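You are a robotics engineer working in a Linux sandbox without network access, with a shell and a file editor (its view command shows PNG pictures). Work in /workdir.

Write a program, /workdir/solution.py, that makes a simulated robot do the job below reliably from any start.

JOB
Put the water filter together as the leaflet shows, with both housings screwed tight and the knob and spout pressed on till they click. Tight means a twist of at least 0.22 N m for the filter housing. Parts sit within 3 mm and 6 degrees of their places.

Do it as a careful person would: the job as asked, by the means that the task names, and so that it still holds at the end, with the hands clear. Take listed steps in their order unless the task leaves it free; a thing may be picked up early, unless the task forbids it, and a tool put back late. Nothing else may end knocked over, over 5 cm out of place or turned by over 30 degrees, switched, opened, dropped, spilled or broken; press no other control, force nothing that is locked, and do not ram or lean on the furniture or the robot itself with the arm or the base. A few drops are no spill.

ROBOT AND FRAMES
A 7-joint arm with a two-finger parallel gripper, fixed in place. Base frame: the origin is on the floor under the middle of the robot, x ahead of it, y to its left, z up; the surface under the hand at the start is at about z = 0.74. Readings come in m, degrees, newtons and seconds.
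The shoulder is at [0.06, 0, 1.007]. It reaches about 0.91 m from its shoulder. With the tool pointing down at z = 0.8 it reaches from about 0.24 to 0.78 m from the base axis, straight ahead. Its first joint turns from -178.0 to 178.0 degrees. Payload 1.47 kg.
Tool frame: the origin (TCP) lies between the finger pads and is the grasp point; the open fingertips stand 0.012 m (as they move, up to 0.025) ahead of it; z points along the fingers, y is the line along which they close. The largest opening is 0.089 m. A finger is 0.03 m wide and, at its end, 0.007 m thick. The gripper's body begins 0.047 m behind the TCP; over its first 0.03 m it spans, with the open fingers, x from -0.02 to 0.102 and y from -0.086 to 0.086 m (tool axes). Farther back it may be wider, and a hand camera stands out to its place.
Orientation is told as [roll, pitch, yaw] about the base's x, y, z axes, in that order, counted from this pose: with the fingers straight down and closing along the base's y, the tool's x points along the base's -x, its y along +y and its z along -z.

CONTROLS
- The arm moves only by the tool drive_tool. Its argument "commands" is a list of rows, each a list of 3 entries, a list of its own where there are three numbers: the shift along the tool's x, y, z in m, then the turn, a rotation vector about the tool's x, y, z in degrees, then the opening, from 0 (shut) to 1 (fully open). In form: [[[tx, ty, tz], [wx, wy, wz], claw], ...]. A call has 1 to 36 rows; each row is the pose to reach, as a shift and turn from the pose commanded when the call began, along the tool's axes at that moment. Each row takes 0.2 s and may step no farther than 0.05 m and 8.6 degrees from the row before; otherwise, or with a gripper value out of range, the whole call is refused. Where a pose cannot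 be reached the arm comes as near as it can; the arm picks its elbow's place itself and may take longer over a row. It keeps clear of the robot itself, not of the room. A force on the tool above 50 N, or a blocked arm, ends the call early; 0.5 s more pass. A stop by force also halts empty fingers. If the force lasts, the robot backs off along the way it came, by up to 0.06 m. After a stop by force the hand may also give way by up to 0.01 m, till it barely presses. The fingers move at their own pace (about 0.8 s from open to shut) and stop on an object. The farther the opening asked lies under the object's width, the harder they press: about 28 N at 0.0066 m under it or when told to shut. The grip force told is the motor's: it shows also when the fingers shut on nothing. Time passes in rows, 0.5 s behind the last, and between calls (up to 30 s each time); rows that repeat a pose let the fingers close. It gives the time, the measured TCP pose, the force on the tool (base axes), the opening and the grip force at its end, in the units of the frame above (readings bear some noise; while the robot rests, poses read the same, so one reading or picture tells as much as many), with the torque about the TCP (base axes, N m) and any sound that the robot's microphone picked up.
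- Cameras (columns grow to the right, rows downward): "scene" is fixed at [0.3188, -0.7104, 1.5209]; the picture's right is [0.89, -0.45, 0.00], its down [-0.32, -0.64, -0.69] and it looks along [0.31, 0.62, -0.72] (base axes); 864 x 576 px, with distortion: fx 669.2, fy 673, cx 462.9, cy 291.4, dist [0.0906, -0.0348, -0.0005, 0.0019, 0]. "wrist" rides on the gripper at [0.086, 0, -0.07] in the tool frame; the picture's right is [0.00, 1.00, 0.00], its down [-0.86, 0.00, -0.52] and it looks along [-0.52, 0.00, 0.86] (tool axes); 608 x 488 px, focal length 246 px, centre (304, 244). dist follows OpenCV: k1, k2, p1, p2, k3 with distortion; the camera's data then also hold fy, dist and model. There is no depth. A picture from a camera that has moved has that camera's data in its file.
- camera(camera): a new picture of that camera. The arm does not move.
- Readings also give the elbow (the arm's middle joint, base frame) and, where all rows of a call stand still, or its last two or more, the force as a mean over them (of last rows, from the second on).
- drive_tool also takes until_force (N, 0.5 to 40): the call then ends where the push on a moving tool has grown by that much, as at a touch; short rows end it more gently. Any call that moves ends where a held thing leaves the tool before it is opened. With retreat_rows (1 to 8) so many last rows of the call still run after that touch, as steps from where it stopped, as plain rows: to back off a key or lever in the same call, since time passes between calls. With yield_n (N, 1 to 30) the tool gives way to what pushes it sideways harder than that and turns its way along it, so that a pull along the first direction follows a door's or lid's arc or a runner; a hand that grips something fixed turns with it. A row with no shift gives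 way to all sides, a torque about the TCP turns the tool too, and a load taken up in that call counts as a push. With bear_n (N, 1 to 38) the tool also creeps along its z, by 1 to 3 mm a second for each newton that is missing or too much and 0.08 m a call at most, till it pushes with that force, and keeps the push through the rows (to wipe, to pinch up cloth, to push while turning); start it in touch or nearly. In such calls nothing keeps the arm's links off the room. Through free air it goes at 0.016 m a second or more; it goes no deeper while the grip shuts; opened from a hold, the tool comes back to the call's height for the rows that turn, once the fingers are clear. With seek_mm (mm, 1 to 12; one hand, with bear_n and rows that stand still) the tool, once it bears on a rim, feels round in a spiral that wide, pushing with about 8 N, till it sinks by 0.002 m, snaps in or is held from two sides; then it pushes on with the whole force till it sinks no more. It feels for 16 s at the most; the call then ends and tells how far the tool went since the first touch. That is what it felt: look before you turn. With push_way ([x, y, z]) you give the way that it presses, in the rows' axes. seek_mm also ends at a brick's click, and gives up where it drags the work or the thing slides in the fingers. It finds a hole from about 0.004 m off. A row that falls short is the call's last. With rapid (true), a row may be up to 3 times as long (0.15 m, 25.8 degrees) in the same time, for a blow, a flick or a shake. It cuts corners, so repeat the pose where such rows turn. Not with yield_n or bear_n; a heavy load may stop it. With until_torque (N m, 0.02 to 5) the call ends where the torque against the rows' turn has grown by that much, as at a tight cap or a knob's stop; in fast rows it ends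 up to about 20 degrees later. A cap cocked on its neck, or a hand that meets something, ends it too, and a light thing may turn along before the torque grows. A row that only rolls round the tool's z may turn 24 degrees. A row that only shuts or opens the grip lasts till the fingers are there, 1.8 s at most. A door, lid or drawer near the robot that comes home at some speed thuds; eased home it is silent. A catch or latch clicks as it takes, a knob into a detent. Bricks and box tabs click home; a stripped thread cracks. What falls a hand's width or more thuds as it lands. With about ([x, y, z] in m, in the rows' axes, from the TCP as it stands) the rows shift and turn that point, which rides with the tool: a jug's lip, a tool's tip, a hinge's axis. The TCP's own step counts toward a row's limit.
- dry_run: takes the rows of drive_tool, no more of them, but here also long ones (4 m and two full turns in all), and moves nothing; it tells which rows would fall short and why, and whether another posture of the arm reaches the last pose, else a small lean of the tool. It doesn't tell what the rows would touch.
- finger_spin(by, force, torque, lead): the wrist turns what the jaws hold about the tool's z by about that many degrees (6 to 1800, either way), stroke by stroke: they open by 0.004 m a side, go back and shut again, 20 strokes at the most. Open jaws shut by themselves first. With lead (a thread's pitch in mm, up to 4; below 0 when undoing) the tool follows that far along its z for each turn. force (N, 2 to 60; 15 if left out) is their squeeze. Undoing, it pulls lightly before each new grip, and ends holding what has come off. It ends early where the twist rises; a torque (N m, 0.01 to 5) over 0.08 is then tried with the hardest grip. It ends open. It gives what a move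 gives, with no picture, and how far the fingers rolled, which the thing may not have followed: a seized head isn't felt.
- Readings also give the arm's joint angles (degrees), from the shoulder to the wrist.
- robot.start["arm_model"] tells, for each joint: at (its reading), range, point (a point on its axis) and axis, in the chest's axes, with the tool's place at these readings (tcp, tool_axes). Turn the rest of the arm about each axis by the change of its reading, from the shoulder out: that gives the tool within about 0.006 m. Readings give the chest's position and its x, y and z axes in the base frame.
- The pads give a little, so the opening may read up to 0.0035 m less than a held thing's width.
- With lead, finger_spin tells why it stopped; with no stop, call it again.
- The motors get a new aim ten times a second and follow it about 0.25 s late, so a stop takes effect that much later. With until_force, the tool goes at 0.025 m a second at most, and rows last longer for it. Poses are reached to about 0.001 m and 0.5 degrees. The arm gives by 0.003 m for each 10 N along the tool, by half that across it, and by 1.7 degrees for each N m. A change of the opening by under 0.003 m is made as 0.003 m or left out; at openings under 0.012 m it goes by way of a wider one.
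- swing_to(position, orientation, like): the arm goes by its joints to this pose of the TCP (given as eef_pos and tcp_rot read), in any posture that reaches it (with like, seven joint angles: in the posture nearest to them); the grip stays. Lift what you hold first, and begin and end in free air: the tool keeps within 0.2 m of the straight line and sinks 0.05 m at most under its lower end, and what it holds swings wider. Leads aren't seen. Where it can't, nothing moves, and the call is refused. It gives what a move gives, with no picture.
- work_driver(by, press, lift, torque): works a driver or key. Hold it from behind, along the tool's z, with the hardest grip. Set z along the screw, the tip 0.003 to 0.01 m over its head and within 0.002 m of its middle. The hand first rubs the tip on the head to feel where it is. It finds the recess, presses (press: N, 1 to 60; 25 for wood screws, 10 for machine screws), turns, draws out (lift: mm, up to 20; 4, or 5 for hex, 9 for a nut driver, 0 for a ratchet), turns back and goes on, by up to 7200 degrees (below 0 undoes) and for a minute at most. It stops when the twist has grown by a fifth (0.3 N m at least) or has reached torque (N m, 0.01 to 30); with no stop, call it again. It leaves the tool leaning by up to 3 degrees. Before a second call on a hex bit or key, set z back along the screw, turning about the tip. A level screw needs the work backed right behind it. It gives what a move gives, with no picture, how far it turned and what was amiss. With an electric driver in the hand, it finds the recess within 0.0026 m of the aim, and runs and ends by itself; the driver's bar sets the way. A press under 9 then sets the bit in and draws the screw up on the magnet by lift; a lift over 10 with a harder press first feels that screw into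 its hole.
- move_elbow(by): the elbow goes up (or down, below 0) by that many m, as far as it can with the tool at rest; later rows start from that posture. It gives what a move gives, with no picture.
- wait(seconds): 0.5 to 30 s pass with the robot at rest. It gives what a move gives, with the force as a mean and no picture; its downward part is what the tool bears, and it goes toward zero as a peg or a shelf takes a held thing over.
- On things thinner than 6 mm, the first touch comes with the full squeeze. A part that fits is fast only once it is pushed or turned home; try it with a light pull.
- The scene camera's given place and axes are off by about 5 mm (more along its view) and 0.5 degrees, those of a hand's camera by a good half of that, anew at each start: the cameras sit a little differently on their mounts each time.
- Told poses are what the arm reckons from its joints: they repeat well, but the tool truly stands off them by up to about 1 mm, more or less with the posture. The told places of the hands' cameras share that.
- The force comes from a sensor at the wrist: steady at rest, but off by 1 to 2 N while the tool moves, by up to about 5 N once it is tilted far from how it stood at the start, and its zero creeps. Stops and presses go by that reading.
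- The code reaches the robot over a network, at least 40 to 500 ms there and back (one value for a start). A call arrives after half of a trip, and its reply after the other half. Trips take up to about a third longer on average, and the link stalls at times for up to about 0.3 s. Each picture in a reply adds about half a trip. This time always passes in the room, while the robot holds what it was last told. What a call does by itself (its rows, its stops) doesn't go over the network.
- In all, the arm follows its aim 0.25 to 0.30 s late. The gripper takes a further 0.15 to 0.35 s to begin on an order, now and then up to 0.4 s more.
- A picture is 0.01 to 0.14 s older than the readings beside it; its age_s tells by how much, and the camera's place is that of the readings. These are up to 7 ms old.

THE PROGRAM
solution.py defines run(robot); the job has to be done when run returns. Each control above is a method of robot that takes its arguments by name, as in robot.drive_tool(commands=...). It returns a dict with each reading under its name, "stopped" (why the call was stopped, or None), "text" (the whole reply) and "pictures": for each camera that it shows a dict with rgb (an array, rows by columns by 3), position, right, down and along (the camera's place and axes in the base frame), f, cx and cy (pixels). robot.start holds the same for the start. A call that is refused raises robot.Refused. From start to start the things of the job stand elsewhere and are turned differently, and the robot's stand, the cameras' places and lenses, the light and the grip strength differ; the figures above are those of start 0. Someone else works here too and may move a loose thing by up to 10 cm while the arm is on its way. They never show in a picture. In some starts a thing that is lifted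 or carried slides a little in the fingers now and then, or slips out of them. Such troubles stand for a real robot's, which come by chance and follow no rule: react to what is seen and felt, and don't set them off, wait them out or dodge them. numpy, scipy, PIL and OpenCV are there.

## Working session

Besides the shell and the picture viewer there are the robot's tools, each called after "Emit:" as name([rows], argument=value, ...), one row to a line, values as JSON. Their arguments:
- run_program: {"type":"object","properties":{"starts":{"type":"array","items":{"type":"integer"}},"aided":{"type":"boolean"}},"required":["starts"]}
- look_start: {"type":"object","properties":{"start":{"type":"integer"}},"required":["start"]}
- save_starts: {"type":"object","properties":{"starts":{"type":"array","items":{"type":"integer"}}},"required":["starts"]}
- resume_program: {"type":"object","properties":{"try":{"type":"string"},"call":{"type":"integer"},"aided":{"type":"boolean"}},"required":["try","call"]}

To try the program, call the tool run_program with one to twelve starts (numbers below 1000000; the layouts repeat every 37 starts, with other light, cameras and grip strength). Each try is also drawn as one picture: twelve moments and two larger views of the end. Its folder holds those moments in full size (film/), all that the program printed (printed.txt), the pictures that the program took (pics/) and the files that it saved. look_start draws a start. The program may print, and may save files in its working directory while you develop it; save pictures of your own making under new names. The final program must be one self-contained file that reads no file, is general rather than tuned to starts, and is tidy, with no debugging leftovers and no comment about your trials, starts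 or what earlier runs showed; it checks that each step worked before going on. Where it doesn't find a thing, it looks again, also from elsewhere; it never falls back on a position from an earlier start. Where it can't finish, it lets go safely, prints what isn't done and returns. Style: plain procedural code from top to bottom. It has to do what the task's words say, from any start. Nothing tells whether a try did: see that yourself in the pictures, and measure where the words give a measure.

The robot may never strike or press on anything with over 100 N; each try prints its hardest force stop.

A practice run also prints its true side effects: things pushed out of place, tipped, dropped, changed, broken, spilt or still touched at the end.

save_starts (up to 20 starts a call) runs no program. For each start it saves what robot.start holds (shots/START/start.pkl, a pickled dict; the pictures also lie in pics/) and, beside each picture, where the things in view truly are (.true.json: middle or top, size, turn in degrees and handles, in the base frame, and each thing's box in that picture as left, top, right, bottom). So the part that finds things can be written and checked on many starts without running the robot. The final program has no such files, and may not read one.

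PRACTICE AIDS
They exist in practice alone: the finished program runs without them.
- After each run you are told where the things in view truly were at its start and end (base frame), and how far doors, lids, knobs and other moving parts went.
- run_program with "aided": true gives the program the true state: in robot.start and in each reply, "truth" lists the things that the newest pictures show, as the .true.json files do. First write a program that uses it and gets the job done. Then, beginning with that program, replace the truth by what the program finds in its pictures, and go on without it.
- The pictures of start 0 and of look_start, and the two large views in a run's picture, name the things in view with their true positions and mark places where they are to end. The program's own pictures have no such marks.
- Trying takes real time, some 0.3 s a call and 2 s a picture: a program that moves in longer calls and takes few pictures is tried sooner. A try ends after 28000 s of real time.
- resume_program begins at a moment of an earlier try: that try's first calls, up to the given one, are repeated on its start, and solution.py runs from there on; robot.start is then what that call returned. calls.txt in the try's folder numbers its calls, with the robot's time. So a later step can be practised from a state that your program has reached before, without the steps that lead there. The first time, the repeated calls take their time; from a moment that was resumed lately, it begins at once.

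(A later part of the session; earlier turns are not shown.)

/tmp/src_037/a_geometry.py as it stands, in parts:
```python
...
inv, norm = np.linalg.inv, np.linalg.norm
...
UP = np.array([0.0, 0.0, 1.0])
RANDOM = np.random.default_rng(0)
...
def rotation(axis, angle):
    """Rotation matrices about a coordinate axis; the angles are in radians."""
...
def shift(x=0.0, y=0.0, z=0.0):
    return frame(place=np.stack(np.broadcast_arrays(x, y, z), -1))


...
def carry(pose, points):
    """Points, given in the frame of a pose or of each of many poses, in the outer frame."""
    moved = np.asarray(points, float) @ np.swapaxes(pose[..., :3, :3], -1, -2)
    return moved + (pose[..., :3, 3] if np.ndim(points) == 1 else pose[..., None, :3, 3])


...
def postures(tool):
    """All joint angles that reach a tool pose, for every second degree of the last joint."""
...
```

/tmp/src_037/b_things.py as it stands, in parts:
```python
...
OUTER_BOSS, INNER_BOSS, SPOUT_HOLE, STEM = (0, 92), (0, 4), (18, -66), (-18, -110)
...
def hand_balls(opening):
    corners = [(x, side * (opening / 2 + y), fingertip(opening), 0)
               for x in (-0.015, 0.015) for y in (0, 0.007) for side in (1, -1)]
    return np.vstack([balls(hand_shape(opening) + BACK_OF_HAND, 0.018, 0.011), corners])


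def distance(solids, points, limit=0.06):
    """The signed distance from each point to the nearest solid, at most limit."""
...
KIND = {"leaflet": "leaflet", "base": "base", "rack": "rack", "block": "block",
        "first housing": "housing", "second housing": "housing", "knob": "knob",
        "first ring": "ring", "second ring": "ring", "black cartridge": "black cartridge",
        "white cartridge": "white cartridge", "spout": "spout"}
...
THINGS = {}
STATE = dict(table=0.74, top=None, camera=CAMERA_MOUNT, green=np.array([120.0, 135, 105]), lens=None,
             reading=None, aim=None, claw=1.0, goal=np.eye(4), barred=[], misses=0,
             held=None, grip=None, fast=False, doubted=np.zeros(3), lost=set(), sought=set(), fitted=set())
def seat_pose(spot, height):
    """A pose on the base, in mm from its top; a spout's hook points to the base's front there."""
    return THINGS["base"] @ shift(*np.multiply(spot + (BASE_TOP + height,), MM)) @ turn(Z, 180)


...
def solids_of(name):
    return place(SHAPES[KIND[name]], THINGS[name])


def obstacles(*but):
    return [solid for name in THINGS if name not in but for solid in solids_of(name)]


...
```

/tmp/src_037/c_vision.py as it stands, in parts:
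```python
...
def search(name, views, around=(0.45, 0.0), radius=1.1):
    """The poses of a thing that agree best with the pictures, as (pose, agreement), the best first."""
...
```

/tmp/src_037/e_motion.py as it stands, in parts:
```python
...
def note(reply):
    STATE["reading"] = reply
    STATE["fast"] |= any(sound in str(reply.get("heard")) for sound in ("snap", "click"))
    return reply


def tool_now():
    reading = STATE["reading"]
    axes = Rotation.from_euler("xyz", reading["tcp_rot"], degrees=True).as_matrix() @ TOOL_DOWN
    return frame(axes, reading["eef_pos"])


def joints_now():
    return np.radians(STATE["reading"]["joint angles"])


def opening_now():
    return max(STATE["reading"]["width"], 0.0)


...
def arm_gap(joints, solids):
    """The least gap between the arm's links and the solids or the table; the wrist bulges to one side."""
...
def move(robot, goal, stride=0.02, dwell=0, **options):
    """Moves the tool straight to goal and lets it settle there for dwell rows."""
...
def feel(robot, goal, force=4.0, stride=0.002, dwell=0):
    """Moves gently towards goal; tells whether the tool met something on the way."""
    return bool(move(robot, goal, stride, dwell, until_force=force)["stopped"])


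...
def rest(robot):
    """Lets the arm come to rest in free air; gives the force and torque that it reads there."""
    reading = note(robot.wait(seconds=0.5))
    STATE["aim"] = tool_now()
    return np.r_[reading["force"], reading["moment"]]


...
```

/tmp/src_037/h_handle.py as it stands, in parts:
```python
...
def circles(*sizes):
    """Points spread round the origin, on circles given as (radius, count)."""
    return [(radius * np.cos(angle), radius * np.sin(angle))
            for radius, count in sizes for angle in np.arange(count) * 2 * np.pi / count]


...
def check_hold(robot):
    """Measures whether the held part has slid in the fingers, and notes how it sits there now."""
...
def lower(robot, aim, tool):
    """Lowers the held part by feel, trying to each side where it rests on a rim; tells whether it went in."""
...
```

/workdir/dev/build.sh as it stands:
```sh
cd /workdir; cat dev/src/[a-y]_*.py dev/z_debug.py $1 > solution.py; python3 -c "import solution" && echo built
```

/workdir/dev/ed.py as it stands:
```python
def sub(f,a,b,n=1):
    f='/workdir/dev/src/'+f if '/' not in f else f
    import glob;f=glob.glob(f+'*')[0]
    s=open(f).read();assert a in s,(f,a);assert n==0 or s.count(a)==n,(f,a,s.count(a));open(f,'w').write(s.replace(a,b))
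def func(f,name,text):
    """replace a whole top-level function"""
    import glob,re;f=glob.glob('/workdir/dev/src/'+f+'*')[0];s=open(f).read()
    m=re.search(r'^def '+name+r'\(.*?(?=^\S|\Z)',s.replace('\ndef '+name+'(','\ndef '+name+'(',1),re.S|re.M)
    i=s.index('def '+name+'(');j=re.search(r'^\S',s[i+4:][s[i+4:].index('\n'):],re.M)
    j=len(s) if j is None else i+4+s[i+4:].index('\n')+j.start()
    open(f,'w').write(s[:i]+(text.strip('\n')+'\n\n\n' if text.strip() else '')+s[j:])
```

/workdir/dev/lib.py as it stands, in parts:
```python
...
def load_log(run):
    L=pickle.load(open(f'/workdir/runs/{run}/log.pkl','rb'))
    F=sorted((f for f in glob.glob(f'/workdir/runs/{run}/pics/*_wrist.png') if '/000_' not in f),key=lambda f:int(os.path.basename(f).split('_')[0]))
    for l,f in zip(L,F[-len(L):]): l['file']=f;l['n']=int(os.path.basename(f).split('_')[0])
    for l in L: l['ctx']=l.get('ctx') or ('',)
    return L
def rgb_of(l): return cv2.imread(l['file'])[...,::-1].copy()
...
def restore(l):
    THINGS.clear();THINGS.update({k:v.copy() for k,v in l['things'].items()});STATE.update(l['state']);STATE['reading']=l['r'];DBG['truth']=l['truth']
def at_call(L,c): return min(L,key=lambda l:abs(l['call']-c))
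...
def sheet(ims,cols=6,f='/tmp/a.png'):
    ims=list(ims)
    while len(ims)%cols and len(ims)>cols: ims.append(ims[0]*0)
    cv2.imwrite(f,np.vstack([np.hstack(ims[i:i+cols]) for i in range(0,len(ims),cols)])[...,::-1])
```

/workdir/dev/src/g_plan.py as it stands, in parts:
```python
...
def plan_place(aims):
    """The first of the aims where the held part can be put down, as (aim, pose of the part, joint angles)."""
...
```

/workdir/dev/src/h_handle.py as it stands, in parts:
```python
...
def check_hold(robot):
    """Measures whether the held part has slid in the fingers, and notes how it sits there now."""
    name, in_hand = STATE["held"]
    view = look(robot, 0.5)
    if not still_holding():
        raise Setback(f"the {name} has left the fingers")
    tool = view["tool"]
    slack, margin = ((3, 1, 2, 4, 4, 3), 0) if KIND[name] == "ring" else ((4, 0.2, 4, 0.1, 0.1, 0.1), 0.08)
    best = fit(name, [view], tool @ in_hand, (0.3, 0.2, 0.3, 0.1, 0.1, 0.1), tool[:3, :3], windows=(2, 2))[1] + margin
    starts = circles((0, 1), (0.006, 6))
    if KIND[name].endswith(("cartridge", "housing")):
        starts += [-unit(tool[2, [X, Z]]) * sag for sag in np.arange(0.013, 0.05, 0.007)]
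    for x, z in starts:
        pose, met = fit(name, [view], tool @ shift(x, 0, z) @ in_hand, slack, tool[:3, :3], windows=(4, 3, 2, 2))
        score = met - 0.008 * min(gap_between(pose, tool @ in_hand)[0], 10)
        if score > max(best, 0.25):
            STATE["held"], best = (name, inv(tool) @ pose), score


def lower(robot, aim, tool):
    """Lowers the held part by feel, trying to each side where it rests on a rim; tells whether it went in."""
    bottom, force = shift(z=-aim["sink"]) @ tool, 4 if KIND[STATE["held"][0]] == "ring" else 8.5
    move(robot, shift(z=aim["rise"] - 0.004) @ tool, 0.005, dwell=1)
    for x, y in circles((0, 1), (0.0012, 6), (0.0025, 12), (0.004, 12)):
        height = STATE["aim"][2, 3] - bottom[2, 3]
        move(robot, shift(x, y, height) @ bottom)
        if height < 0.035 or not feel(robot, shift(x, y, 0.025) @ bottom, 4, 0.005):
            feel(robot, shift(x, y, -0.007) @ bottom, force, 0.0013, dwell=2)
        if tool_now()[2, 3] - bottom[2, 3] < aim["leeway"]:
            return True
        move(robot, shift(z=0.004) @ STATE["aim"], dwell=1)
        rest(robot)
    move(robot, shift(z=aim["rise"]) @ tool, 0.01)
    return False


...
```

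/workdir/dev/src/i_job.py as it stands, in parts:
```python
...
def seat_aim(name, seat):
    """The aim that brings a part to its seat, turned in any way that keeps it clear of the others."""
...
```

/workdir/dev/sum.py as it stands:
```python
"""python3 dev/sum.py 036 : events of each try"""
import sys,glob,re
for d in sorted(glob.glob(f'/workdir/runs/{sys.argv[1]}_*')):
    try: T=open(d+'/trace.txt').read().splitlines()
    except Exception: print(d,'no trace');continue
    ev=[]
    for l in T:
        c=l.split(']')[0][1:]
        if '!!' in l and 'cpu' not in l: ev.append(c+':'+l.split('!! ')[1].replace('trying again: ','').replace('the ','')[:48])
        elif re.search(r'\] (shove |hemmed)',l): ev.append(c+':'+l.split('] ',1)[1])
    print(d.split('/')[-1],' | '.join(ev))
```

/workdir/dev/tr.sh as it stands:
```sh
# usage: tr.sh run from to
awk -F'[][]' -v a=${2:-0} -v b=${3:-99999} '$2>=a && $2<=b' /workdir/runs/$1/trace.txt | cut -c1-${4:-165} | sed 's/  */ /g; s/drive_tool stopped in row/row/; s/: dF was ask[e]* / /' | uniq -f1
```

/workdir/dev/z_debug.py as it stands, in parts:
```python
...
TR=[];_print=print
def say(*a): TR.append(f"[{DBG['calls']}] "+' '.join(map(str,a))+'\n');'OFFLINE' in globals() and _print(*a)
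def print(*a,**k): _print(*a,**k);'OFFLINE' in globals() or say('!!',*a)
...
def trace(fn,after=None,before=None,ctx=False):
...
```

```bash
cd /workdir; python3 dev/sum.py 037; grep -n "=====" runs/037_start38/trace.txt; bash dev/tr.sh 037_start38 440 900 150 | awk '{ if ($0 ~ /row [0-9]/) {c++; if (c%9==1) print} else print }' | head -70
```

```text
037_start37 74:stopped in row 6: held thing left tool; commande | 153:stopped in row 4: held thing left tool; commande | 500:hand met something on its way to spout | 519:stopped in row 8: held thing left tool; commande | 543:shove spout | 578:hand met something on its way to spout | 716:filter is put together
037_start38 591:spout does not go in, and is taken anew | 763:spout does not go in, and is taken anew | 883:filter is put together
037_start39 484:filter is put together
037_start41 70:stopped in row 10: held thing left tool; command | 341:second housing is no longer where it was | 557:filter is put together
037_start43 536:filter is put together
037_start44 71:stopped in row 8: held thing left tool; commande | 113:shove second ring | 149:fingers missed second ring | 238:stopped in row 9: held thing left tool; commande | 664:filter is put together
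037_start45 497:filter is put together
037_start55 72:stopped in row 5: held thing left tool; commande | 637:spout does not go in, and is taken anew | 750:filter is put together
037_start66 475:filter is put together
037_start73 502:filter is put together
13:[89] ===== ring True t=174
25:[133] ===== ring True t=251
38:[171] ===== white cartridge True t=319
52:[211] ===== black cartridge True t=393
72:[278] ===== housing True t=610
92:[337] ===== housing True t=816
108:[400] ===== knob True t=923
238:[879] ===== spout True t=1747
[442] inspect 3s spout at [0.5174 0.2017 0.7485] tilt 93.8 err [ 0.1 -2.3 -2.5] true tilt 94 yaw -98.0
[442] plan spout seat=True 2s cost 2.34 w 0.028/0.044 lean 60 tcp [ 0. 19.8549 45.0709] tilt 34 yz 0.07 xz -0.55 spare 0.308
[454] picked met 0.47 w 0.028 dz -0.2
[456] hold met 0.47/0.54 w 0.028 d [ 2.8 0.1 3.8 -0. -0. -0. ] err [-0.4 -0.6 -1.9] true tilt 94 yaw -99.0
[456] place seat=True 1s tilt 60 yz 0.00 xz 0.87 spare 0.111
[458] corrective swing [ 12. -0. -12. -0. 2. 0. -1.]
[460] corrective swing [ 9. -0. -11. -1. 4. 3. -2.]
[464] hold met 0.44/0.58 w 0.028 d [-0.6 0. -1.1 -0. 0. -0. ] TAKEN [-0.6 0. -1.1 -0. 0. -0. ] err [ 1.1 -0.8 1.6] true tilt 1 yaw -119.0
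[468] row 13 z=0.8136 F=[0.7, 0.6, 0.2] w=0.028
[504] row 8 z=0.813 F=[0.9, 0.3, 0.1] w=0.028
[540] row 8 z=0.8135 F=[0.6, 0.6, 0.2] w=0.028
[576] row 8 z=0.8136 F=[1.0, 0.4, -0.1] w=0.028
[591] lowered False [ 0.6 0.2 39.7] F [1.1, 0.3, -1.2]
[591] !! the spout does not go in, and is taken anew
[591] place seat=False 0s tilt 34 yz 0.00 xz -0.55 spare 0.302
[593] corrective swing [-38. 1. 38. 0. -7. -0. 5.]
[595] corrective swing [ -1. 2. -4. -6. -37. 0. 34.]
[598] hold met 0.23/0.38 w 0.028 d [ 0.1 0.1 9.4 -0. -0. -0. ] TAKEN [ 2.9 0. 6.4 -0. -0. -0. ] err [-1.1 -1.5 2.9] true tilt 106 yaw -167.0
[598] place seat=False 0s tilt 34 yz 0.00 xz -0.55 spare 0.305
[601] hold met 0.38/0.41 w 0.028 d [ 0.5 0.1 4. -0. -0. -0. ] err [-1.1 -2. 2.4] true tilt 106 yaw -167.0
[605] lowered True [ 0.7 0.1 -4.4] F [1.2, -0.2, 2.6]
[615] inspect 3s spout at [0.5175 0.2026 0.7486] tilt 93.6 err [ 0.1 -1.2 -2.4] true tilt 94 yaw -127.0
[615] plan spout seat=True 1s cost 2.34 w 0.028/0.044 lean 60 tcp [ 0. 19.8549 45.0709] tilt 34 yz 0.07 xz -0.55 spare 0.304
[625] picked met 0.53 w 0.028 dz -0.1
[627] hold met 0.53/0.58 w 0.028 d [-2.4 0.3 2.5 -0. -0. -0. ] err [ 0.3 -0.4 -2.4] true tilt 94 yaw -128.0
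[627] place seat=True 0s tilt 60 yz 0.00 xz 0.87 spare 0.111
[628] corrective swing [ 11. 0. -11. 0. 1. -0. -1.]
[630] corrective swing [ 30. 2. -32. -1. 6. 4. -5.]
[632] corrective swing [ 9. -0. -12. -0. 5. 3. -2.]
[636] hold met 0.51/0.51 w 0.028 d [-0.4 0.2 -0.7 0. -0. 0. ] err [1.2 1.1 0.4] true tilt 1 yaw -119.0
[660] row 8 z=0.8131 F=[0.8, 0.5, 0.4] w=0.028
[696] row 8 z=0.8131 F=[1.0, 0.3, 0.5] w=0.028
[732] row 8 z=0.8131 F=[1.1, 0.2, 0.3] w=0.028
[763] lowered False [-0.6 0.2 39.7] F [0.7, 0.3, -0.9]
[763] !! the spout does not go in, and is taken anew
[763] place seat=False 0s tilt 34 yz 0.00 xz -0.55 spare 0.303
[765] corrective swing [-38. 1. 38. -0. -6. 0. 5.]
[767] corrective swing [ -1. 1. -3. -5. -32. 0. 30.]
[770] hold met 0.19/0.35 w 0.028 d [ 3. 0.1 5.4 -0. -0. -0. ] TAKEN [ 3. 0.1 5.4 -0. -0. -0. ] err [-1. -1.2 3.5] true tilt 107 yaw -166.0
[770] place seat=False 0s tilt 34 yz 0.00 xz -0.55 spare 0.304
[771] corrective swing [ -1. 0. -1. -2. -15. 0. 13.]
[774] hold met 0.35/0.38 w 0.028 d [-3.6 0.1 6.3 -0. -0. -0. ] err [-0.6 -1.3 3.2] true tilt 107 yaw -166.0
[778] lowered True [ 0.6 -0.1 -4.9] F [1.4, -1.1, 3.7]
[790] inspect 2s spout at [0.517 0.202 0.7493] tilt 94.0 err [-0.3 -1.7 -1.8] true tilt 94 yaw -127.0
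[790] plan spout seat=True 2s cost 2.21 w 0.028/0.044 lean 50 tcp [ 0. 19.3673 48.5024] tilt 44 yz -0.07 xz 0.69 spare 0.322
[801] picked met 0.48 w 0.028 dz -0.2
[803] hold met 0.48/0.50 w 0.028 d [ 0.2 0.1 -0.1 -0. -0. 0. ] err [ 0.1 -2. -1.8] true tilt 95 yaw -138.0
[803] place seat=True 0s tilt 50 yz -0.00 xz -0.77 spare 0.063
[805] corrective swing [ 12. 0. -15. -1. 7. 3. -3.]
[809] hold met 0.54/0.55 w 0.028 d [ 0.5 0.1 -1. -0. -0. 0. ] err [0.9 1.1 0.7] true tilt 1 yaw -103.0
[817] row 9 z=0.8165 F=[1.2, 0.5, 0.4] w=0.028
[821] lowered True [0.9 1.7 0.6] F [1.0, 0.2, 0.4]
[833] inspect 3s spout at [ 0.6327 -0.1605 0.8305] tilt 0.9 err [ 0.1 -0.2 -1.3] true tilt 0 yaw -102.0
[833] is_at True [0.9 1.4 0.8] -12.6
[851] inspect 3s spout at [ 0.6329 -0.1671 0.8304] tilt 0.1 err [ 0.4 -0.8 -1.4] true tilt 0 yaw -90.0
[851] is_at True [0.8 1. 0.2] -0.1
[867] drive_tool {'heard': 'snap'} z=0.9309 F=[-2.8, -1.3, 37.6] w=0.0
[870] press True [(36, [-5.0, 0.0, 35.0]), (40, [-3.0, -1.0, 38.0]), (10, [1.0, -0.0, 15.0]), (2, [2.0, -1.0, 4.0])]
[879] inspect 3s spout at [ 0.6326 -0.1671 0.8304] tilt 0.3 err [ 0.1 -0.8 -0.4] true tilt 0 yaw -90.0
[879] is_at True [0.5 0.9 0.3] 0.2
[879] ===== spout True t=1747
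[883] !! the filter is put together
[883] !! cpu 110 pics 98
```

```bash
cd /workdir; bash dev/tr.sh 037_start38 464 520 150 | head -20; sed -n 464,476p runs/037_start38/calls.txt | cut -c1-400; ls runs/037_start38/pics | sed -n 80,100p; bash dev/tr.sh 037_start55 480 530 150 | head -24
```

```text
[464] hold met 0.44/0.58 w 0.028 d [-0.6 0. -1.1 -0. 0. -0. ] TAKEN [-0.6 0. -1.1 -0. 0. -0. ] err [ 1.1 -0.8 1.6] true tilt 1 yaw -119.0
[468] row 13 z=0.8136 F=[0.7, 0.6, 0.2] w=0.028
[472] row 8 z=0.8138 F=[0.5, 0.4, 0.2] w=0.028
[476] row 8 z=0.8134 F=[1.3, 0.6, 0.3] w=0.028
[480] row 9 z=0.8138 F=[1.1, 0.2, 0.2] w=0.028
[484] row 8 z=0.8137 F=[0.4, 0.5, 0.1] w=0.028
[488] row 8 z=0.8137 F=[1.2, 0.1, 0.4] w=0.028
[492] row 8 z=0.8135 F=[0.7, 0.0, 0.2] w=0.028
[496] row 8 z=0.8137 F=[0.4, 0.1, 0.1] w=0.028
[500] row 9 z=0.8131 F=[1.1, 0.3, 0.1] w=0.028
[504] row 8 z=0.813 F=[0.9, 0.3, 0.1] w=0.028
[508] row 9 z=0.8129 F=[0.7, 0.1, 0.3] w=0.028
[512] row 8 z=0.8136 F=[0.9, 0.2, 0.0] w=0.028
[516] row 9 z=0.8138 F=[0.9, 0.1, 0.1] w=0.028
[520] row 9 z=0.8135 F=[1.0, 0.3, -0.2] w=0.028
464 1051.1 s camera
465 1052.7 s drive_tool
466 1053.8 s drive_tool
467 1055.2 s drive_tool
468 1058.6 s drive_tool
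469 1059.8 s drive_tool
470 1061.1 s wait
471 1062.2 s drive_tool
472 1064.6 s drive_tool
473 1065.9 s drive_tool
474 1067.2 s wait
475 1068.2 s drive_tool
476 1070.7 s drive_tool
231_wrist.png
242_wrist.json
242_wrist.png
247_wrist.json
247_wrist.png
254_wrist.json
254_wrist.png
259_wrist.json
259_wrist.png
266_wrist.json
266_wrist.png
272_wrist.json
272_wrist.png
279_wrist.json
279_wrist.png
292_wrist.json
292_wrist.png
297_wrist.json
297_wrist.png
316_wrist.json
316_wrist.png
[481] inspect 1s knob at [0.5711 0.2404 0.7782] tilt 0.0 err [-0.9 0.4 0.2] true tilt 0 yaw 70.0
[481] is_at True [ 0.5 -0.2 0.1] 
[481] ===== knob True t=1053
[490] inspect 3s spout at [ 0.5172 -0.2038 0.7503] tilt 93.8 err [-0.7 0.5 -0.7] true tilt 94 yaw -159.0
[490] plan spout seat=True 1s cost 2.32 w 0.028/0.044 lean 50 tcp [ 0. 19.3673 48.5024] tilt 44 yz -0.07 xz 0.69 spare 0.327
[501] picked met 0.56 w 0.0279 dz -0.0
[503] hold met 0.62/0.73 w 0.0279 d [-2.8 -0. 1.7 -0. 0. 0. ] TAKEN [-2.8 -0. 1.7 -0. 0. 0. ] err [-1.7 0.9 -2.5] true tilt 94 yaw -160.0
[503] place seat=True 1s tilt 50 yz -0.00 xz -0.77 spare 0.251
[507] corrective swing [-8. -0. 9. -0. -3. 4. -0.]
[510] hold met 0.61/0.65 w 0.0279 d [ 1.2 0.1 -0.8 -0. 0. 0. ] err [0.1 2.7 0.9] true tilt 1 yaw -119.0
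[514] row 15 z=0.8164 F=[0.7, -0.6, 1.3] w=0.0279
[518] row 9 z=0.8163 F=[0.6, -0.4, 1.2] w=0.0279
[522] row 10 z=0.8161 F=[0.8, -0.5, 0.6] w=0.0279
[526] row 8 z=0.816 F=[1.0, -0.7, 1.4] w=0.0279
[530] row 9 z=0.8163 F=[0.5, -0.8, 1.6] w=0.0279
```

```bash
cd /workdir; cat > /tmp/t61.py <<'EOF'
import glob,re,collections
R=collections.defaultdict(list)
for d in sorted(glob.glob('runs/0[23]*')):
    try: T=open(d+'/trace.txt').read().splitlines()
    except: continue
    if d[5:8]<'026': continue
    n=0;name=None;seat=False;info=''
    for l in T:
        m=re.search(r'\] plan (.*?) seat',l)
        if m: name=m.group(1).split()[-1]
        m=re.search(r'\] place seat=(\w+) \d+s (.*)',l)
        if m: seat=m.group(1)=='True';info=m.group(2)
        if '] hold' in l: n=0;err=l.split('err')[-1]
        if 'stopped in row' in l: n+=1
        if '] lowered' in l and seat:
            R[name].append((d[5:],n,l.split('lowered ')[1].split('F')[0] if 'True' in l else 'FAIL',info,err))
for k,v in R.items():
    print(k,len(v),sorted(x[1] for x in v))
for x in R['spout']: print(*x)
EOF
python3 /tmp/t61.py | sed 's/  */ /g' | cut -c1-400
```

```text
knob 38 [0, 1, 1, 1, 1, 1, 1, 1, 1, 1, 1, 1, 1, 1, 1, 1, 1, 1, 1, 1, 1, 1, 1, 1, 1, 1, 1, 1, 2, 3, 4, 4, 4, 4, 5, 6, 29, 45]
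ring 75 [0, 0, 0, 0, 1, 1, 1, 1, 1, 1, 1, 1, 1, 1, 1, 1, 1, 1, 1, 1, 1, 1, 1, 1, 1, 1, 1, 1, 1, 1, 1, 1, 1, 1, 1, 1, 1, 1, 1, 1, 1, 1, 1, 1, 1, 1, 1, 1, 1, 1, 1, 1, 1, 1, 1, 1, 1, 1, 1, 1, 1, 1, 1, 1, 1, 1, 1, 1, 1, 1, 1, 1, 1, 1, 1]
cartridge 77 [1, 1, 1, 1, 1, 1, 1, 1, 1, 1, 1, 1, 1, 1, 1, 1, 1, 1, 1, 1, 1, 1, 1, 1, 1, 1, 1, 1, 1, 1, 1, 1, 1, 1, 1, 1, 1, 1, 1, 1, 1, 1, 1, 1, 1, 1, 1, 1, 1, 1, 1, 1, 1, 1, 1, 1, 1, 1, 1, 1, 1, 1, 1, 1, 1, 1, 1, 1, 1, 1, 1, 3, 4, 4, 5, 5, 29]
housing 73 [0, 1, 1, 1, 1, 1, 1, 1, 1, 1, 1, 1, 1, 1, 1, 1, 1, 1, 1, 1, 1, 1, 1, 1, 1, 1, 1, 1, 1, 1, 1, 1, 1, 1, 1, 1, 1, 1, 1, 1, 1, 1, 1, 1, 1, 1, 1, 1, 1, 1, 1, 1, 1, 1, 1, 1, 1, 1, 1, 1, 1, 1, 1, 1, 1, 1, 1, 1, 1, 1, 1, 1, 31]
spout 38 [1, 1, 1, 1, 1, 1, 1, 1, 1, 1, 1, 1, 1, 1, 1, 1, 1, 1, 1, 1, 3, 3, 3, 3, 3, 3, 4, 5, 5, 6, 9, 10, 11, 11, 31, 31, 31, 31]
029_start12 1 True [ 0.5 0.9 -0.2] tilt 60 yz 0.00 xz 0.87 spare 0.232 [-0.8 0.6 1.3] true tilt 0 yaw -122.0
029_start14 1 True [ 0.5 0.4 -0.2] tilt 60 yz 0.00 xz 0.87 spare 0.208 [0. 0.6 0.9] true tilt 1 yaw -120.0
029_start15 3 True [0.9 1.8 0.6] tilt 50 yz -0.00 xz -0.77 spare 0.152 [-0.4 -0.1 2.1] true tilt 2 yaw -105.0
029_start17 3 True [1. 1.7 0.2] tilt 70 yz 0.00 xz 0.94 spare 0.141 [-0.2 -0.8 1.2] true tilt 1 yaw -107.0
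029_start22 3 True [0.9 1.7 0.3] tilt 60 yz 0.00 xz 0.87 spare 0.272 [0.2 0.4 0.7] true tilt 1 yaw -121.0
029_start23 6 True [-0.9 -0.4 -1.2] tilt 90 yz -0.00 xz 1.00 spare 0.231 [-0.7 -1.3 0.3] true tilt 1 yaw 60.0
029_start8 1 True [ 0.4 0.9 -1.3] tilt 90 yz 0.00 xz 1.00 spare 0.096 [-0.5 -1.3 -0.1] true tilt 1 yaw -95.0
030_start16 1 True [ 0.5 -0. -0.7] tilt 90 yz 0.00 xz 1.00 spare 0.097 [-0.1 -0.9 1.4] true tilt 1 yaw -90.0
030_start19 1 True [-0.3 -0.5 1.3] tilt 30 yz -0.00 xz -0.50 spare 0.150 [-1.1 -2.5 3.1] true tilt 0 yaw -94.0
030_start20 1 True [ 0.6 0. -0.3] tilt 60 yz 0.00 xz 0.87 spare 0.109 [-0.5 -0.2 1.6] true tilt 1 yaw -168.0
031_start25 4 True [ 0.3 0.7 -0. ] tilt 30 yz -0.00 xz -0.50 spare 0.153 [0. 0. 0.7] true tilt 1 yaw -106.0
031_start26 11 True [0.1 1.3 0.4] tilt 50 yz -0.00 xz -0.77 spare 0.090 [1.2 2.5 1.6] true tilt 2 yaw -114.0
031_start27 1 True [ 0.7 -0.4 4.9] tilt 50 yz -0.00 xz 0.77 spare 0.318 [778] hold met 0.50/0.51 w 0.0275 d [-2.6 0.1 2.2 0. -0. 0. ] 
031_start28 1 True [0.3 0.2 0.3] tilt 30 yz -0.00 xz -0.50 spare 0.138 [-0.2 1. 1. ] true tilt 1 yaw -118.0
031_start30 3 True [ 0.9 1.2 -0.9] tilt 40 yz -0.00 xz -0.64 spare 0.203 [0.2 1. 0.6] true tilt 0 yaw -106.0
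031_start31 3 True [ 0.6 1.1 -0.5] tilt 90 yz 0.00 xz 1.00 spare 0.095 [-0.2 1.8 -0.7] true tilt 1 yaw -90.0
031_start32 11 True [ 0.2 2. -0.3] tilt 90 yz 0.00 xz 1.00 spare 0.041 [-0.3 0.6 0.8] true tilt 1 yaw -91.0
031_start33 5 True [-0.5 -0.5 4.9] tilt 80 yz 0.00 xz 0.98 spare 0.101 [-4.4 -1.6 4.7] true tilt 0 yaw -157.0
031_start35 1 True [ 0.4 0.9 -0.3] tilt 90 yz 0.00 xz 1.00 spare 0.087 [0.3 1.3 0.7] true tilt 0 yaw -120.0
036_start13 10 True [ 1.6 2.1 -0.7] tilt 90 yz 0.00 xz 1.00 spare 0.141 [-0.5 0.8 -0.2] true tilt 2 yaw -105.0
036_start24 5 True [-0.5 0.1 -0.1] tilt 90 yz 0.00 xz 1.00 spare 0.140 [645] hold met 0.54/0.55 w 0.0087 d [-5.6 0. 1.1 0. 0. -0. ] 
036_start3 1 True [ 0.3 0.5 -0.8] tilt 90 yz 0.00 xz 1.00 spare 0.095 [-1.1 1.6 -0.1] true tilt 1 yaw -89.0
036_start34 1 True [0.6 0.1 1. ] tilt 90 yz 0.00 xz 1.00 spare 0.115 [ 0.1 -0.4 1.4] true tilt 1 yaw -93.0
036_start5 31 FAIL tilt 60 yz 0.00 xz 0.87 spare 0.233 [955] hold met 0.48/0.53 w 0.0281 d [ 3.1 0.2 -3.5 0. 0. 0. ] 
036_start5 1 True [0.1 0.1 0.2] tilt 50 yz -0.00 xz -0.77 spare 0.317 [1202] hold met 0.68/0.76 w 0.0281 d [-1. 0.1 1.4 0. -0. -0. ] 
037_start37 9 True [ 2.2 1.7 -0.9] tilt 80 yz -0.00 xz -0.98 spare 0.101 [0.4 0. 0.4] true tilt 2 yaw -124.0
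037_start38 31 FAIL tilt 60 yz 0.00 xz 0.87 spare 0.111 [ 1.1 -0.8 1.6] true tilt 1 yaw -119.0
037_start38 31 FAIL tilt 60 yz 0.00 xz 0.87 spare 0.111 [1.2 1.1 0.4] true tilt 1 yaw -119.0
037_start38 3 True [0.9 1.7 0.6] tilt 50 yz -0.00 xz -0.77 spare 0.063 [0.9 1.1 0.7] true tilt 1 yaw -103.0
037_start39 1 True [ 0.3 -0. -0.7] tilt 70 yz 0.00 xz 0.94 spare 0.054 [0.2 1.9 1.3] true tilt 1 yaw -70.0
037_start41 1 True [ 0.6 -0.5 1.7] tilt 70 yz 0.00 xz 0.94 spare 0.142 [-0.1 -0.7 1.9] true tilt 2 yaw -91.0
037_start43 1 True [ 0.2 -0. 0.1] tilt 60 yz 0.00 xz 0.87 spare 0.187 [-0.4 0.7 1.4] true tilt 1 yaw -119.0
037_start44 1 True [ 0.6 0.8 -0.5] tilt 60 yz 0.00 xz 0.87 spare 0.204 [-0.9 -0.1 0.5] true tilt 0 yaw -121.0
037_start45 1 True [ 0.4 -0.7 -0.7] tilt 90 yz 0.00 xz 1.00 spare 0.095 [ 0.1 -0.1 0.3] true tilt 1 yaw -91.0
037_start55 31 FAIL tilt 50 yz -0.00 xz -0.77 spare 0.251 [0.1 2.7 0.9] true tilt 1 yaw -119.0
037_start55 1 True [0.1 0. 0.3] tilt 50 yz -0.00 xz -0.77 spare 0.214 [-0.3 1.5 1.7] true tilt 1 yaw -99.0
037_start66 1 True [ 0.5 0.7 -1.6] tilt 90 yz 0.00 xz 1.00 spare 0.141 [-0.5 0.3 -0.6] true tilt 1 yaw -121.0
037_start73 1 True [ 0.3 0.6 -1.4] tilt 60 yz 0.00 xz 0.87 spare 0.187 [ 0.2 -0.5 -0.4] true tilt 1 yaw -120.0
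```

```bash
cd /workdir; cat dev/mk.py; cat > /tmp/b1.py <<'EOF'
def body(robot):
    t0=tool_now();STATE['aim']=t0
    say('at',t0[:3,3])
    down=(t0[:3,:3].T@-UP).tolist()
    r=note(robot.drive_tool(commands=[[[0,0,0],[0,0,0],0]]*3,bear_n=9,seek_mm=5,push_way=down))
    _print(r['text'][:900]);_print((tool_now()[:3,3]-t0[:3,3])*1e3)
    rest(robot);_print((tool_now()[:3,3]-t0[:3,3])*1e3,STATE['reading']['force'])
EOF
python3 dev/mk.py 037_start38 468 /tmp/b1.py
```

```text
"""python3 dev/mk.py RUN CALL body.py : solution.py that restores the state of a camera call and runs test(robot)"""
import sys,pickle,base64,os
run,call,body=sys.argv[1],int(sys.argv[2]),sys.argv[3]
L=pickle.load(open(f'/workdir/runs/{run}/log.pkl','rb'));l=min(L,key=lambda l:abs(l['call']-call));print('resume at call',l['call'],l['ctx'])
blob=base64.b64encode(pickle.dumps(dict(things=l['things'],state=l['state'],r=l['r'],call=l['call']))).decode()
open('/tmp/extra.py','w').write(open(body).read()+f'''
def _run(robot):
    import base64
    l=pickle.loads(base64.b64decode("{blob}"));THINGS.update(l['things']);STATE.update({{k:v for k,v in l['state'].items() if k in STATE}})
    STATE['fast']=STATE['fast'] is True;STATE['reading']=l['r'];DBG['calls']=l['call'];rest(robot)
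    try: test(robot)
    finally: _print(''.join(TR))
''')
os.system('bash /workdir/dev/build.sh /tmp/extra.py')
built
resume at call 464 ('check_hold',)
```

```bash
cd /workdir; cat > /tmp/b1.py <<'EOF'
def test(robot):
    name='spout';seat=seat_pose(SPOUT_HOLE,-15.5)
    aim,pose,joints=plan_place([seat_aim(name,seat)])
    tool=pose@inv(STATE['held'][1]);bottom=tool
    move(robot, shift(z=aim["rise"] - 0.004) @ tool, 0.005, dwell=1)
    feel(robot, shift(0,0,0.025) @ bottom, 4, 0.005)
    feel(robot, shift(0, 0, -0.007) @ bottom, 4, 0.0013, dwell=2)
    t0=tool_now();_print((t0[:3,3]-bottom[:3,3])*1e3)
    down=(t0[:3,:3].T@-UP).tolist()
    r=note(robot.drive_tool(commands=[[[0,0,0],[0,0,0],0]]*3,bear_n=8,seek_mm=5,push_way=down))
    _print(r['text'][:1200]);_print((tool_now()[:3,3]-bottom[:3,3])*1e3)
    rest(robot);_print((tool_now()[:3,3]-bottom[:3,3])*1e3,STATE['reading']['force'])
    check_hold(robot)
EOF
python3 dev/mk.py 037_start38 464 /tmp/b1.py
```

```text
built
resume at call 464 ('check_hold',)
```

Emit:
resume_program(try="037_start38", call=464, aided=true)

```text
start 38: the program ran to its end; ended at 1072 s after 8 calls; force stops 0; side effects: wf spout is still touched; picture: runs/038_start38/film.png
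truly, at the start (base frame, m): sealing ring middle [0.59, -0.345, 0.754], turned -90.0 degrees; white filter cartridge middle [0.549, -0.167, 0.787], turned 101.0 degrees; sealing ring middle [0.59, -0.435, 0.754], turned -90.0 degrees; black filter cartridge middle [0.474, -0.069, 0.787], turned 168.0 degrees; filter housing middle [0.701, 0.079, 0.768], turned 50.0 degrees; filter housing middle [0.736, 0.319, 0.768], turned -104.0 degrees; spout middle [0.775, -0.029, 0.751], turned -20.0 degrees; tap knob middle [0.768, -0.496, 0.751], turned 83.0 degrees
truly, at the end (base frame, m): sealing ring middle [0.64, -0.008, 0.77], turned -91.0 degrees; white filter cartridge middle [0.641, -0.008, 0.83], turned 106.0 degrees; sealing ring middle [0.64, -0.096, 0.77], turned -99.0 degrees; black filter cartridge middle [0.641, -0.096, 0.83], turned 163.0 degrees; filter housing middle [0.64, -0.008, 0.839], turned 85.0 degrees; filter housing middle [0.64, -0.096, 0.839], turned -123.0 degrees; spout middle [0.643, -0.165, 0.847], turned -116.0 degrees; tap knob middle [0.622, -0.21, 0.779], turned 89.0 degrees; leaflet middle [0.983, 0.001, 0.873], turned -82.0 degrees
[ 0.0727 -0.0134 15.8761]
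time_s: 1068.6
eef_pos: [0.6509, -0.1952, 0.8129]
tcp_rot: [0.6, 60.5, -118.9]
force: [2.1, 0.1, 5.9]
mean force: [0.07, 0.82, 6.97]
moment: [0.12, -0.05, 0.11]
width: 0.028
finger_force: 28.2
joint angles: [-45.6, 49.9, 12.9, 85.0, 55.0, 69.1, -129.3]
elbow: [0.248, -0.1759, 1.1571]
joints allow a turn about the tool's z of: [310.0, -50.0]
the tool went since the first touch: [0.0027, -0.0109, -0.0008]
chest position: [-0.0, -0.0, 1.0068]
chest axes: [[1.0, 0.0, 0.0001], [0.0, 1.0, 0.0], [-0.0001, 0.0, 1.0]]
[  2.8727 -11.5134  14.8761]
[  2.8727 -11.5134  14.8761] [2.2, 0.1, 5.9]
[465] place seat=True 0s tilt 60 yz 0.00 xz 0.87 spare 0.111
[468]     drive_tool stopped in row 10: dF was ask  z=0.8139 F=[0.9, 0.2, 0.4] w=0.028
[469]     drive_tool  {'the tool went since the first touch': [0.0027, -0.0109, -0.0008]} z=0.8129 F=[2.1, 0.1, 5.9] w=0.028
[472] hold met 0.22/0.40 w 0.028 d [-0.9  0.3  3.9  0.  -0.   0. ] TAKEN [-0.9  0.3  3.9  0.  -0.   0. ] err [ 0.4 -0.3 -3.2] true tilt 5 yaw -116.0

cpu 1 pics 1
```

```bash
cd /workdir; python3 - <<'EOF'
exec(open('dev/ed.py').read())
func('h_','circles','''
def spiral(radius, count):
    """Points spread evenly over a disc, from its middle outwards."""
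    steps = np.arange(count)
    return (rotation(Z, 2.4 * steps)[:, :2, 0] * radius * np.sqrt(steps / (count - 1))[:, None]).tolist()
''')
sub('h_',"starts = circles((0, 1), (0.006, 6))","starts = [(0, 0), *0.006 * rotation(Z, np.arange(6) * np.pi / 3)[:, :2, 0]]")
sub('h_','''    bottom, force = shift(z=-aim["sink"]) @ tool, 4 if KIND[STATE["held"][0]] == "ring" else 8.5
''','''    kind = KIND[STATE["held"][0]]
    bottom, force = shift(z=-aim["sink"]) @ tool, 4 if kind == "ring" else 8.5
''')
sub('h_',"in circles((0, 1), (0.0012, 6), (0.0025, 12), (0.004, 12)):",'in spiral(0.0042, 64 if kind == "spout" else 32):')
EOF
cat > /tmp/b1.py <<'EOF'
def test(robot):
    name='spout';seat=seat_pose(SPOUT_HOLE,-15.5)
    aim,pose,joints=plan_place([seat_aim(name,seat)])
    tool=pose@inv(STATE['held'][1]);bottom=tool
    lower(robot,aim,tool)
    check_hold(robot)
    TR[:]=TR[-6:]
EOF
python3 dev/mk.py 037_start38 464 /tmp/b1.py
```

```text
built
resume at call 464 ('check_hold',)
```

Emit:
resume_program(try="037_start38", call=464, aided=true)

```text
start 38: the program ran to its end; ended at 1454 s after 262 calls; force stops 0; side effects: wf spout is still touched; picture: runs/039_start38/film.png
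truly, at the start (base frame, m): sealing ring middle [0.59, -0.345, 0.754], turned -90.0 degrees; white filter cartridge middle [0.549, -0.167, 0.787], turned 101.0 degrees; sealing ring middle [0.59, -0.435, 0.754], turned -90.0 degrees; black filter cartridge middle [0.474, -0.069, 0.787], turned 168.0 degrees; filter housing middle [0.701, 0.079, 0.768], turned 50.0 degrees; filter housing middle [0.736, 0.319, 0.768], turned -104.0 degrees; spout middle [0.775, -0.029, 0.751], turned -20.0 degrees; tap knob middle [0.768, -0.496, 0.751], turned 83.0 degrees
truly, at the end (base frame, m): sealing ring middle [0.64, -0.008, 0.77], turned -91.0 degrees; white filter cartridge middle [0.641, -0.008, 0.83], turned 106.0 degrees; sealing ring middle [0.64, -0.096, 0.77], turned -99.0 degrees; black filter cartridge middle [0.641, -0.096, 0.83], turned 163.0 degrees; filter housing middle [0.64, -0.008, 0.839], turned 85.0 degrees; filter housing middle [0.64, -0.096, 0.839], turned -123.0 degrees; spout middle [0.644, -0.147, 0.87], turned -119.0 degrees; tap knob middle [0.622, -0.21, 0.779], turned 89.0 degrees; leaflet middle [0.983, 0.001, 0.873], turned -82.0 degrees
[709]     drive_tool stopped in row 8: dF was aske  z=0.8136 F=[0.6, 0.3, 0.1] w=0.028
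[713]     drive_tool stopped in row 8: dF was aske  z=0.8132 F=[1.1, 0.0, 0.3] w=0.028
[717]     drive_tool stopped in row 8: dF was aske  z=0.8137 F=[0.9, 0.2, 0.5] w=0.028
[721]     drive_tool stopped in row 8: dF was aske  z=0.8133 F=[0.8, 0.1, 0.2] w=0.028
[724] lowered False [ 0.1  0.3 39.1] F [1.0, 0.1, -1.1]
[726] hold met 0.15/0.34 w 0.028 d [-3.6  0.1  9.5 -0.   0.  -0. ] TAKEN [-0.5  0.1  6.7 -0.  -0.  -0. ] err [-1.5 -3.8 -2.3] true tilt 13 yaw -119.0

cpu 1 pics 1
```

```bash
cd /workdir; cat > /tmp/b1.py <<'EOF'
def tr(robot,tag):
    robot.camera(camera='wrist')
    t=[t for t in DBG['truth'] if 'spout' in t['name']]
    if t: _print(tag,np.round((np.array(t[0]['centre'])-tool_now()[:3,3])*1e3,1),t[0]['tilt'],t[0]['yaw'],'z',round(tool_now()[2,3]*1e3,1))
def test(robot):
    name='spout';seat=seat_pose(SPOUT_HOLE,-15.5)
    aim,pose,joints=plan_place([seat_aim(name,seat)])
    tool=pose@inv(STATE['held'][1]);bottom=tool
    _print(seat[:3,3],[t for t in DBG['truth'] or []if 'spout' in t['name']])
    tr(robot,'start');_print([t for t in DBG['truth'] if 'spout' in t['name']], STATE['held'][1])
    move(robot, shift(z=aim["rise"] - 0.004) @ tool, 0.005, dwell=1)
    for k,(x, y) in enumerate(spiral(0.0042, 64)[:22]):
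        height = STATE["aim"][2, 3] - bottom[2, 3]
        move(robot, shift(x, y, height) @ bottom)
        if height < 0.035 or not feel(robot, shift(x, y, 0.025) @ bottom, 4, 0.005):
            feel(robot, shift(x, y, -0.007) @ bottom, 3, 0.0007, dwell=2)
        if tool_now()[2, 3] - bottom[2, 3] < 0.012:
            _print('in',k,x,y);tr(robot,'in');break
        move(robot, shift(z=0.003) @ STATE["aim"], dwell=1)
        rest(robot)
        if k%3==0: tr(robot,k)
    TR[:]=TR[-3:]
EOF
python3 dev/mk.py 037_start38 464 /tmp/b1.py
```

```text
built
resume at call 464 ('check_hold',)
```

Emit:
resume_program(try="037_start38", call=464, aided=true)

```text
start 38: the program ran to its end; ended at 1113 s after 42 calls; force stops 0; side effects: wf spout is still touched; picture: runs/040_start38/film.png
truly, at the start (base frame, m): sealing ring middle [0.59, -0.345, 0.754], turned -90.0 degrees; white filter cartridge middle [0.549, -0.167, 0.787], turned 101.0 degrees; sealing ring middle [0.59, -0.435, 0.754], turned -90.0 degrees; black filter cartridge middle [0.474, -0.069, 0.787], turned 168.0 degrees; filter housing middle [0.701, 0.079, 0.768], turned 50.0 degrees; filter housing middle [0.736, 0.319, 0.768], turned -104.0 degrees; spout middle [0.775, -0.029, 0.751], turned -20.0 degrees; tap knob middle [0.768, -0.496, 0.751], turned 83.0 degrees
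truly, at the end (base frame, m): sealing ring middle [0.64, -0.008, 0.77], turned -91.0 degrees; white filter cartridge middle [0.641, -0.008, 0.83], turned 106.0 degrees; sealing ring middle [0.64, -0.096, 0.77], turned -99.0 degrees; black filter cartridge middle [0.641, -0.096, 0.83], turned 163.0 degrees; filter housing middle [0.64, -0.008, 0.839], turned 85.0 degrees; filter housing middle [0.64, -0.096, 0.839], turned -123.0 degrees; spout middle [0.638, -0.158, 0.837], turned -119.0 degrees; tap knob middle [0.622, -0.21, 0.779], turned 89.0 degrees; leaflet middle [0.983, 0.001, 0.873], turned -82.0 degrees
[ 0.6579 -0.1666  0.7511] []
start [-10.3  27.1  32.1] 1 -119.0 z 837.9
[{'name': 'spout', 'centre': [0.638, -0.156, 0.87], 'size': [0.028, 0.07, 0.157], 'yaw': -119.0, 'tilt': 1, 'foot_top_z': [0.791, 0.949]}] [[-0.     -0.5     0.866  -0.0291]
 [-1.      0.      0.      0.    ]
 [-0.     -0.866  -0.5     0.0395]
 [ 0.      0.      0.      1.    ]]
0 [-10.2  26.8  32.3] 1 -119.0 z 816.7
3 [-10.2  25.8  32.9] 1 -119.0 z 815.1
6 [-11.5  24.9  32.3] 2 -119.0 z 815.7
in 8 0.0014056962992106915 0.0005138267357634926
in [-10.9  24.6  32.7] 2 -119.0 z 804.3
[496]     drive_tool stopped in row 9: dF was aske  z=0.8124 F=[2.5, 1.5, 0.0] w=0.028
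[501]     drive_tool stopped in row 6: dF was aske  z=0.8138 F=[0.9, 0.1, -0.1] w=0.028
[505]     drive_tool stopped in row 18: dF was ask  z=0.8043 F=[1.1, 1.3, -0.4] w=0.028

cpu 0 pics 5
```

```bash
cd /workdir; python3 - <<'EOF'
exec(open('dev/ed.py').read())
func('h_','spiral','''
def spiral(radius, count):
    """Points spread evenly over a disc, from its middle outwards."""
    steps = np.arange(count)
    spokes = rotation(Z, 2.4 * steps + RANDOM.uniform(0, 2 * np.pi))[:, :2, 0]
    return spokes * radius * (steps[:, None] / (count - 1)) ** 0.55
''')
func('h_','lower','''
def lower(robot, aim, tool):
    """Lowers the held part by feel, trying to each side where it rests on a rim; tells whether it went in.

    A hard touch would tip the spout in the fingers, so it is pushed only once its foot is in the hole.
    """
    kind, bottom = KIND[STATE["held"][0]], shift(z=-aim["sink"]) @ tool
    move(robot, shift(z=aim["rise"] - 0.004) @ tool, 0.005, dwell=1)
    for x, y in spiral(0.0036 if kind == "spout" else 0.0044, 30):
        height, goal = STATE["aim"][2, 3] - bottom[2, 3], shift(x, y, -0.007) @ bottom
        move(robot, shift(x, y, height) @ bottom)
        if height < 0.035 or not feel(robot, shift(x, y, 0.025) @ bottom, 4, 0.005):
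            if kind == "spout":
                feel(robot, goal, 3, 0.0007, dwell=2)
            if kind != "spout" or tool_now()[2, 3] - bottom[2, 3] < 0.012:
                feel(robot, goal, 4 if kind == "ring" else 8.5, 0.0013, dwell=2)
        if tool_now()[2, 3] - bottom[2, 3] < aim["leeway"]:
            return True
        move(robot, shift(z=0.004) @ STATE["aim"], dwell=1)
        rest(robot)
    move(robot, shift(z=aim["rise"]) @ tool, 0.01)
    return False
''')
EOF
grep -n "plan knob\|plan .*cartridge\|plan .*housing" -A12 runs/0[23][0-9]*/trace.txt >/dev/null; python3 - <<'EOF'
exec(open('/tmp/t61.py').read().split("for k,v in R")[0])
for k in ('knob','cartridge','housing'):
    for x in R[k]:
        if x[1]>5: print(k,*x)
EOF
bash dev/tr.sh 037_start37 490 600 170 | head -40
```

```text
knob 028_start11 6 True [-0.2 -1.2 -0. ]  tilt 80 yz -0.00 xz 0.99 spare 0.322  [-0.6 -0.8  0.9] true tilt 1 yaw -90.0
knob 029_start14 29 FAIL tilt 30 yz -0.00 xz 0.50 spare 0.307  [-0.1  0.5 -0.3] true tilt 0 yaw -154.0
knob 031_start31 45 FAIL tilt 0 yz -0.00 xz 0.00 spare 0.209  [ 1.3 -0.4  0.1] true tilt 0 yaw 90.0
cartridge 029_start15 29 FAIL tilt 0 yz 0.00 xz 0.00 spare 0.126  [-0.5 -0.5 25.9] true tilt 0 yaw 68.0
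housing 036_start5 31 FAIL tilt 70 yz -0.00 xz 0.94 spare 0.111 [494] hold met 0.19/0.26 w 0.054 d [-49.6   0.1  17.6   0.    0.1   0. ]  
[492] inspect 4s spout at [ 0.7714 -0.081 0.7493] tilt 92.9 err [ 0.1 -1.1 -1.4] true tilt 94 yaw -67.0
[492] plan spout seat=True 2s cost 3.27 w 0.028/0.035 lean 30 tcp [-4.3118 16.0917 48.1882] tilt 63 yz 0.12 xz 0.88 spare 0.036
[499] row 3 z=0.7952 F=[5.4, -0.9, 1.1] w=0.0339
[500] !! trying again: the hand met something on its way to the spout
[510] inspect 4s spout at [ 0.7714 -0.0811 0.7487] tilt 92.5 err [ 0. -1.2 -1.8] true tilt 94 yaw -67.0
[510] plan spout seat=True 1s cost 2.45 w 0.009/0.025 lean 50 tcp [-5.0179 18.727 76.7195] tilt 43 yz -0.09 xz -0.67 spare 0.050
[519] row 8: the held thing left the tool; the commanded pose is z=0.8123 F=[1.2, 0.7, 0.4] w=0.0
[519] !! trying again: stopped in row 8: the held thing left the tool; the commanded pose is now the measured one
[523] find_missing spout ['spout']
[543] inspect 5s spout at [ 0.7763 -0.0845 0.7521] tilt 93.6 err [ 0.1 -0. 0.8] true tilt 95 yaw -106.0
[543] shove spout
[550] shoved
[569] inspect 8s spout at [ 0.749 -0.0256 0.7504] tilt 93.6 err [-0.2 -0.9 -0.6] true tilt 94 yaw -77.0
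[569] plan spout seat=True 2s cost 2.74 w 0.009/0.025 lean 90 tcp [ 0. 17.7568 84.4 ] tilt 6 yz 0.07 xz -0.06 spare 0.047
[577] row 9 z=0.79 F=[1.7, 0.0, -0.7] w=0.0241
[578] !! trying again: the hand met something on its way to the spout
[588] track: lost rack
[588] inspect 4s spout at [ 0.7491 -0.0256 0.7508] tilt 93.0 err [-0. -0.9 -0.2] true tilt 94 yaw -77.0
[588] plan spout seat=True 3s cost 3.96 w 0.009/0.016 lean 80 tcp [ 0. 19.0499 90.8202] tilt 14 yz -0.08 xz 0.22 spare 0.062
[596] picked met 0.67 w 0.0087 dz 1.1
[598] hold met 0.63/0.67 w 0.0087 d [-0.1 -0. -1.4 0. 0. -0. ] err [-0.2 -0.1 -2.2] true tilt 95 yaw -99.0
[598] place seat=True 0s tilt 80 yz -0.00 xz -0.98 spare 0.101
```

```bash
cd /workdir; cat > /tmp/t62.py <<'EOF'
exec(open('/workdir/dev/lib.py').read())
L=load_log('037_start37')
ims=[]
for c in (497,575):
    l=at_call(L,c);restore(l);_print(l['call'],l['ctx'],np.round(l['r']['joint angles']),l['r']['eef_pos'],l['r']['tcp_rot'])
    ims.append(rgb_of(l))
    T=tool_now();H=hand_balls(opening_now())
    for d in (0,0.015,0.03,0.045,0.06):
        P=carry(T@shift(z=d),H[:,:3])
        g={n:(distance(solids_of(n),P,0.1)-H[:,3]) for n in THINGS}
        n=sorted(g,key=lambda n:g[n].min())[:2]
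        q=postures(T@shift(z=d));q=q[np.argmin(norm(q-joints_now(),axis=1))]
        _print(d,[(m,round(g[m].min()*1e3,1),np.round(H[g[m].argmin()]*1e3)) for m in n],round(arm_gap(q,obstacles())*1e3))
sheet(ims,2)
EOF
python3 /tmp/t62.py
```

```text
497 ('pick', 'spout') [ -35.   68.   18.   59.   47.   74. -128.] [0.7355, -0.0972, 0.7981] [14.3, 62.1, -91.5]
0 [('second housing', np.float64(5.9), array([  0., -52., -43.,  10.])), ('black cartridge', np.float64(13.9), array([  0., -52., -43.,  10.]))] 50
0.015 [('second housing', np.float64(3.7), array([  0., -52., -43.,  10.])), ('black cartridge', np.float64(11.7), array([  0., -52., -43.,  10.]))] 50
0.03 [('second housing', np.float64(1.4), array([  0., -54., -58.,  10.])), ('black cartridge', np.float64(9.4), array([  0., -54., -58.,  10.]))] 50
0.045 [('second housing', np.float64(3.3), array([  0., -54., -58.,  10.])), ('spout', np.float64(4.1), array([-15., -17.,  24.,   0.]))] 41
0.06 [('spout', np.float64(4.1), array([-12., -21.,  10.,   4.])), ('base', np.float64(6.5), array([  0., -52., -43.,  10.]))] 29
575 ('pick', 'spout') [ -3.  50.  -1.  65.   6.  68. 108.] [0.7265, -0.0272, 0.8298] [4.1, -3.7, 65.7]
0 [('first housing', np.float64(5.5), array([  0.,  51., -57.,  10.])), ('white cartridge', np.float64(16.7), array([  0.,  47., -41.,  10.]))] 50
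0.015 [('first housing', np.float64(5.4), array([  0.,  51., -57.,  10.])), ('white cartridge', np.float64(13.4), array([  0.,  51., -57.,  10.]))] 50
0.03 [('first housing', np.float64(4.7), array([  0.,  51., -57.,  10.])), ('white cartridge', np.float64(12.7), array([  0.,  51., -57.,  10.]))] 50
0.045 [('first housing', np.float64(4.1), array([  0.,  51., -57.,  10.])), ('base', np.float64(10.4), array([ 5., 22., 15.,  3.]))] 50
0.06 [('first housing', np.float64(3.5), array([  0.,  51., -57.,  10.])), ('spout', np.float64(7.9), array([-12.,  16.,  21.,   4.]))] 43
```

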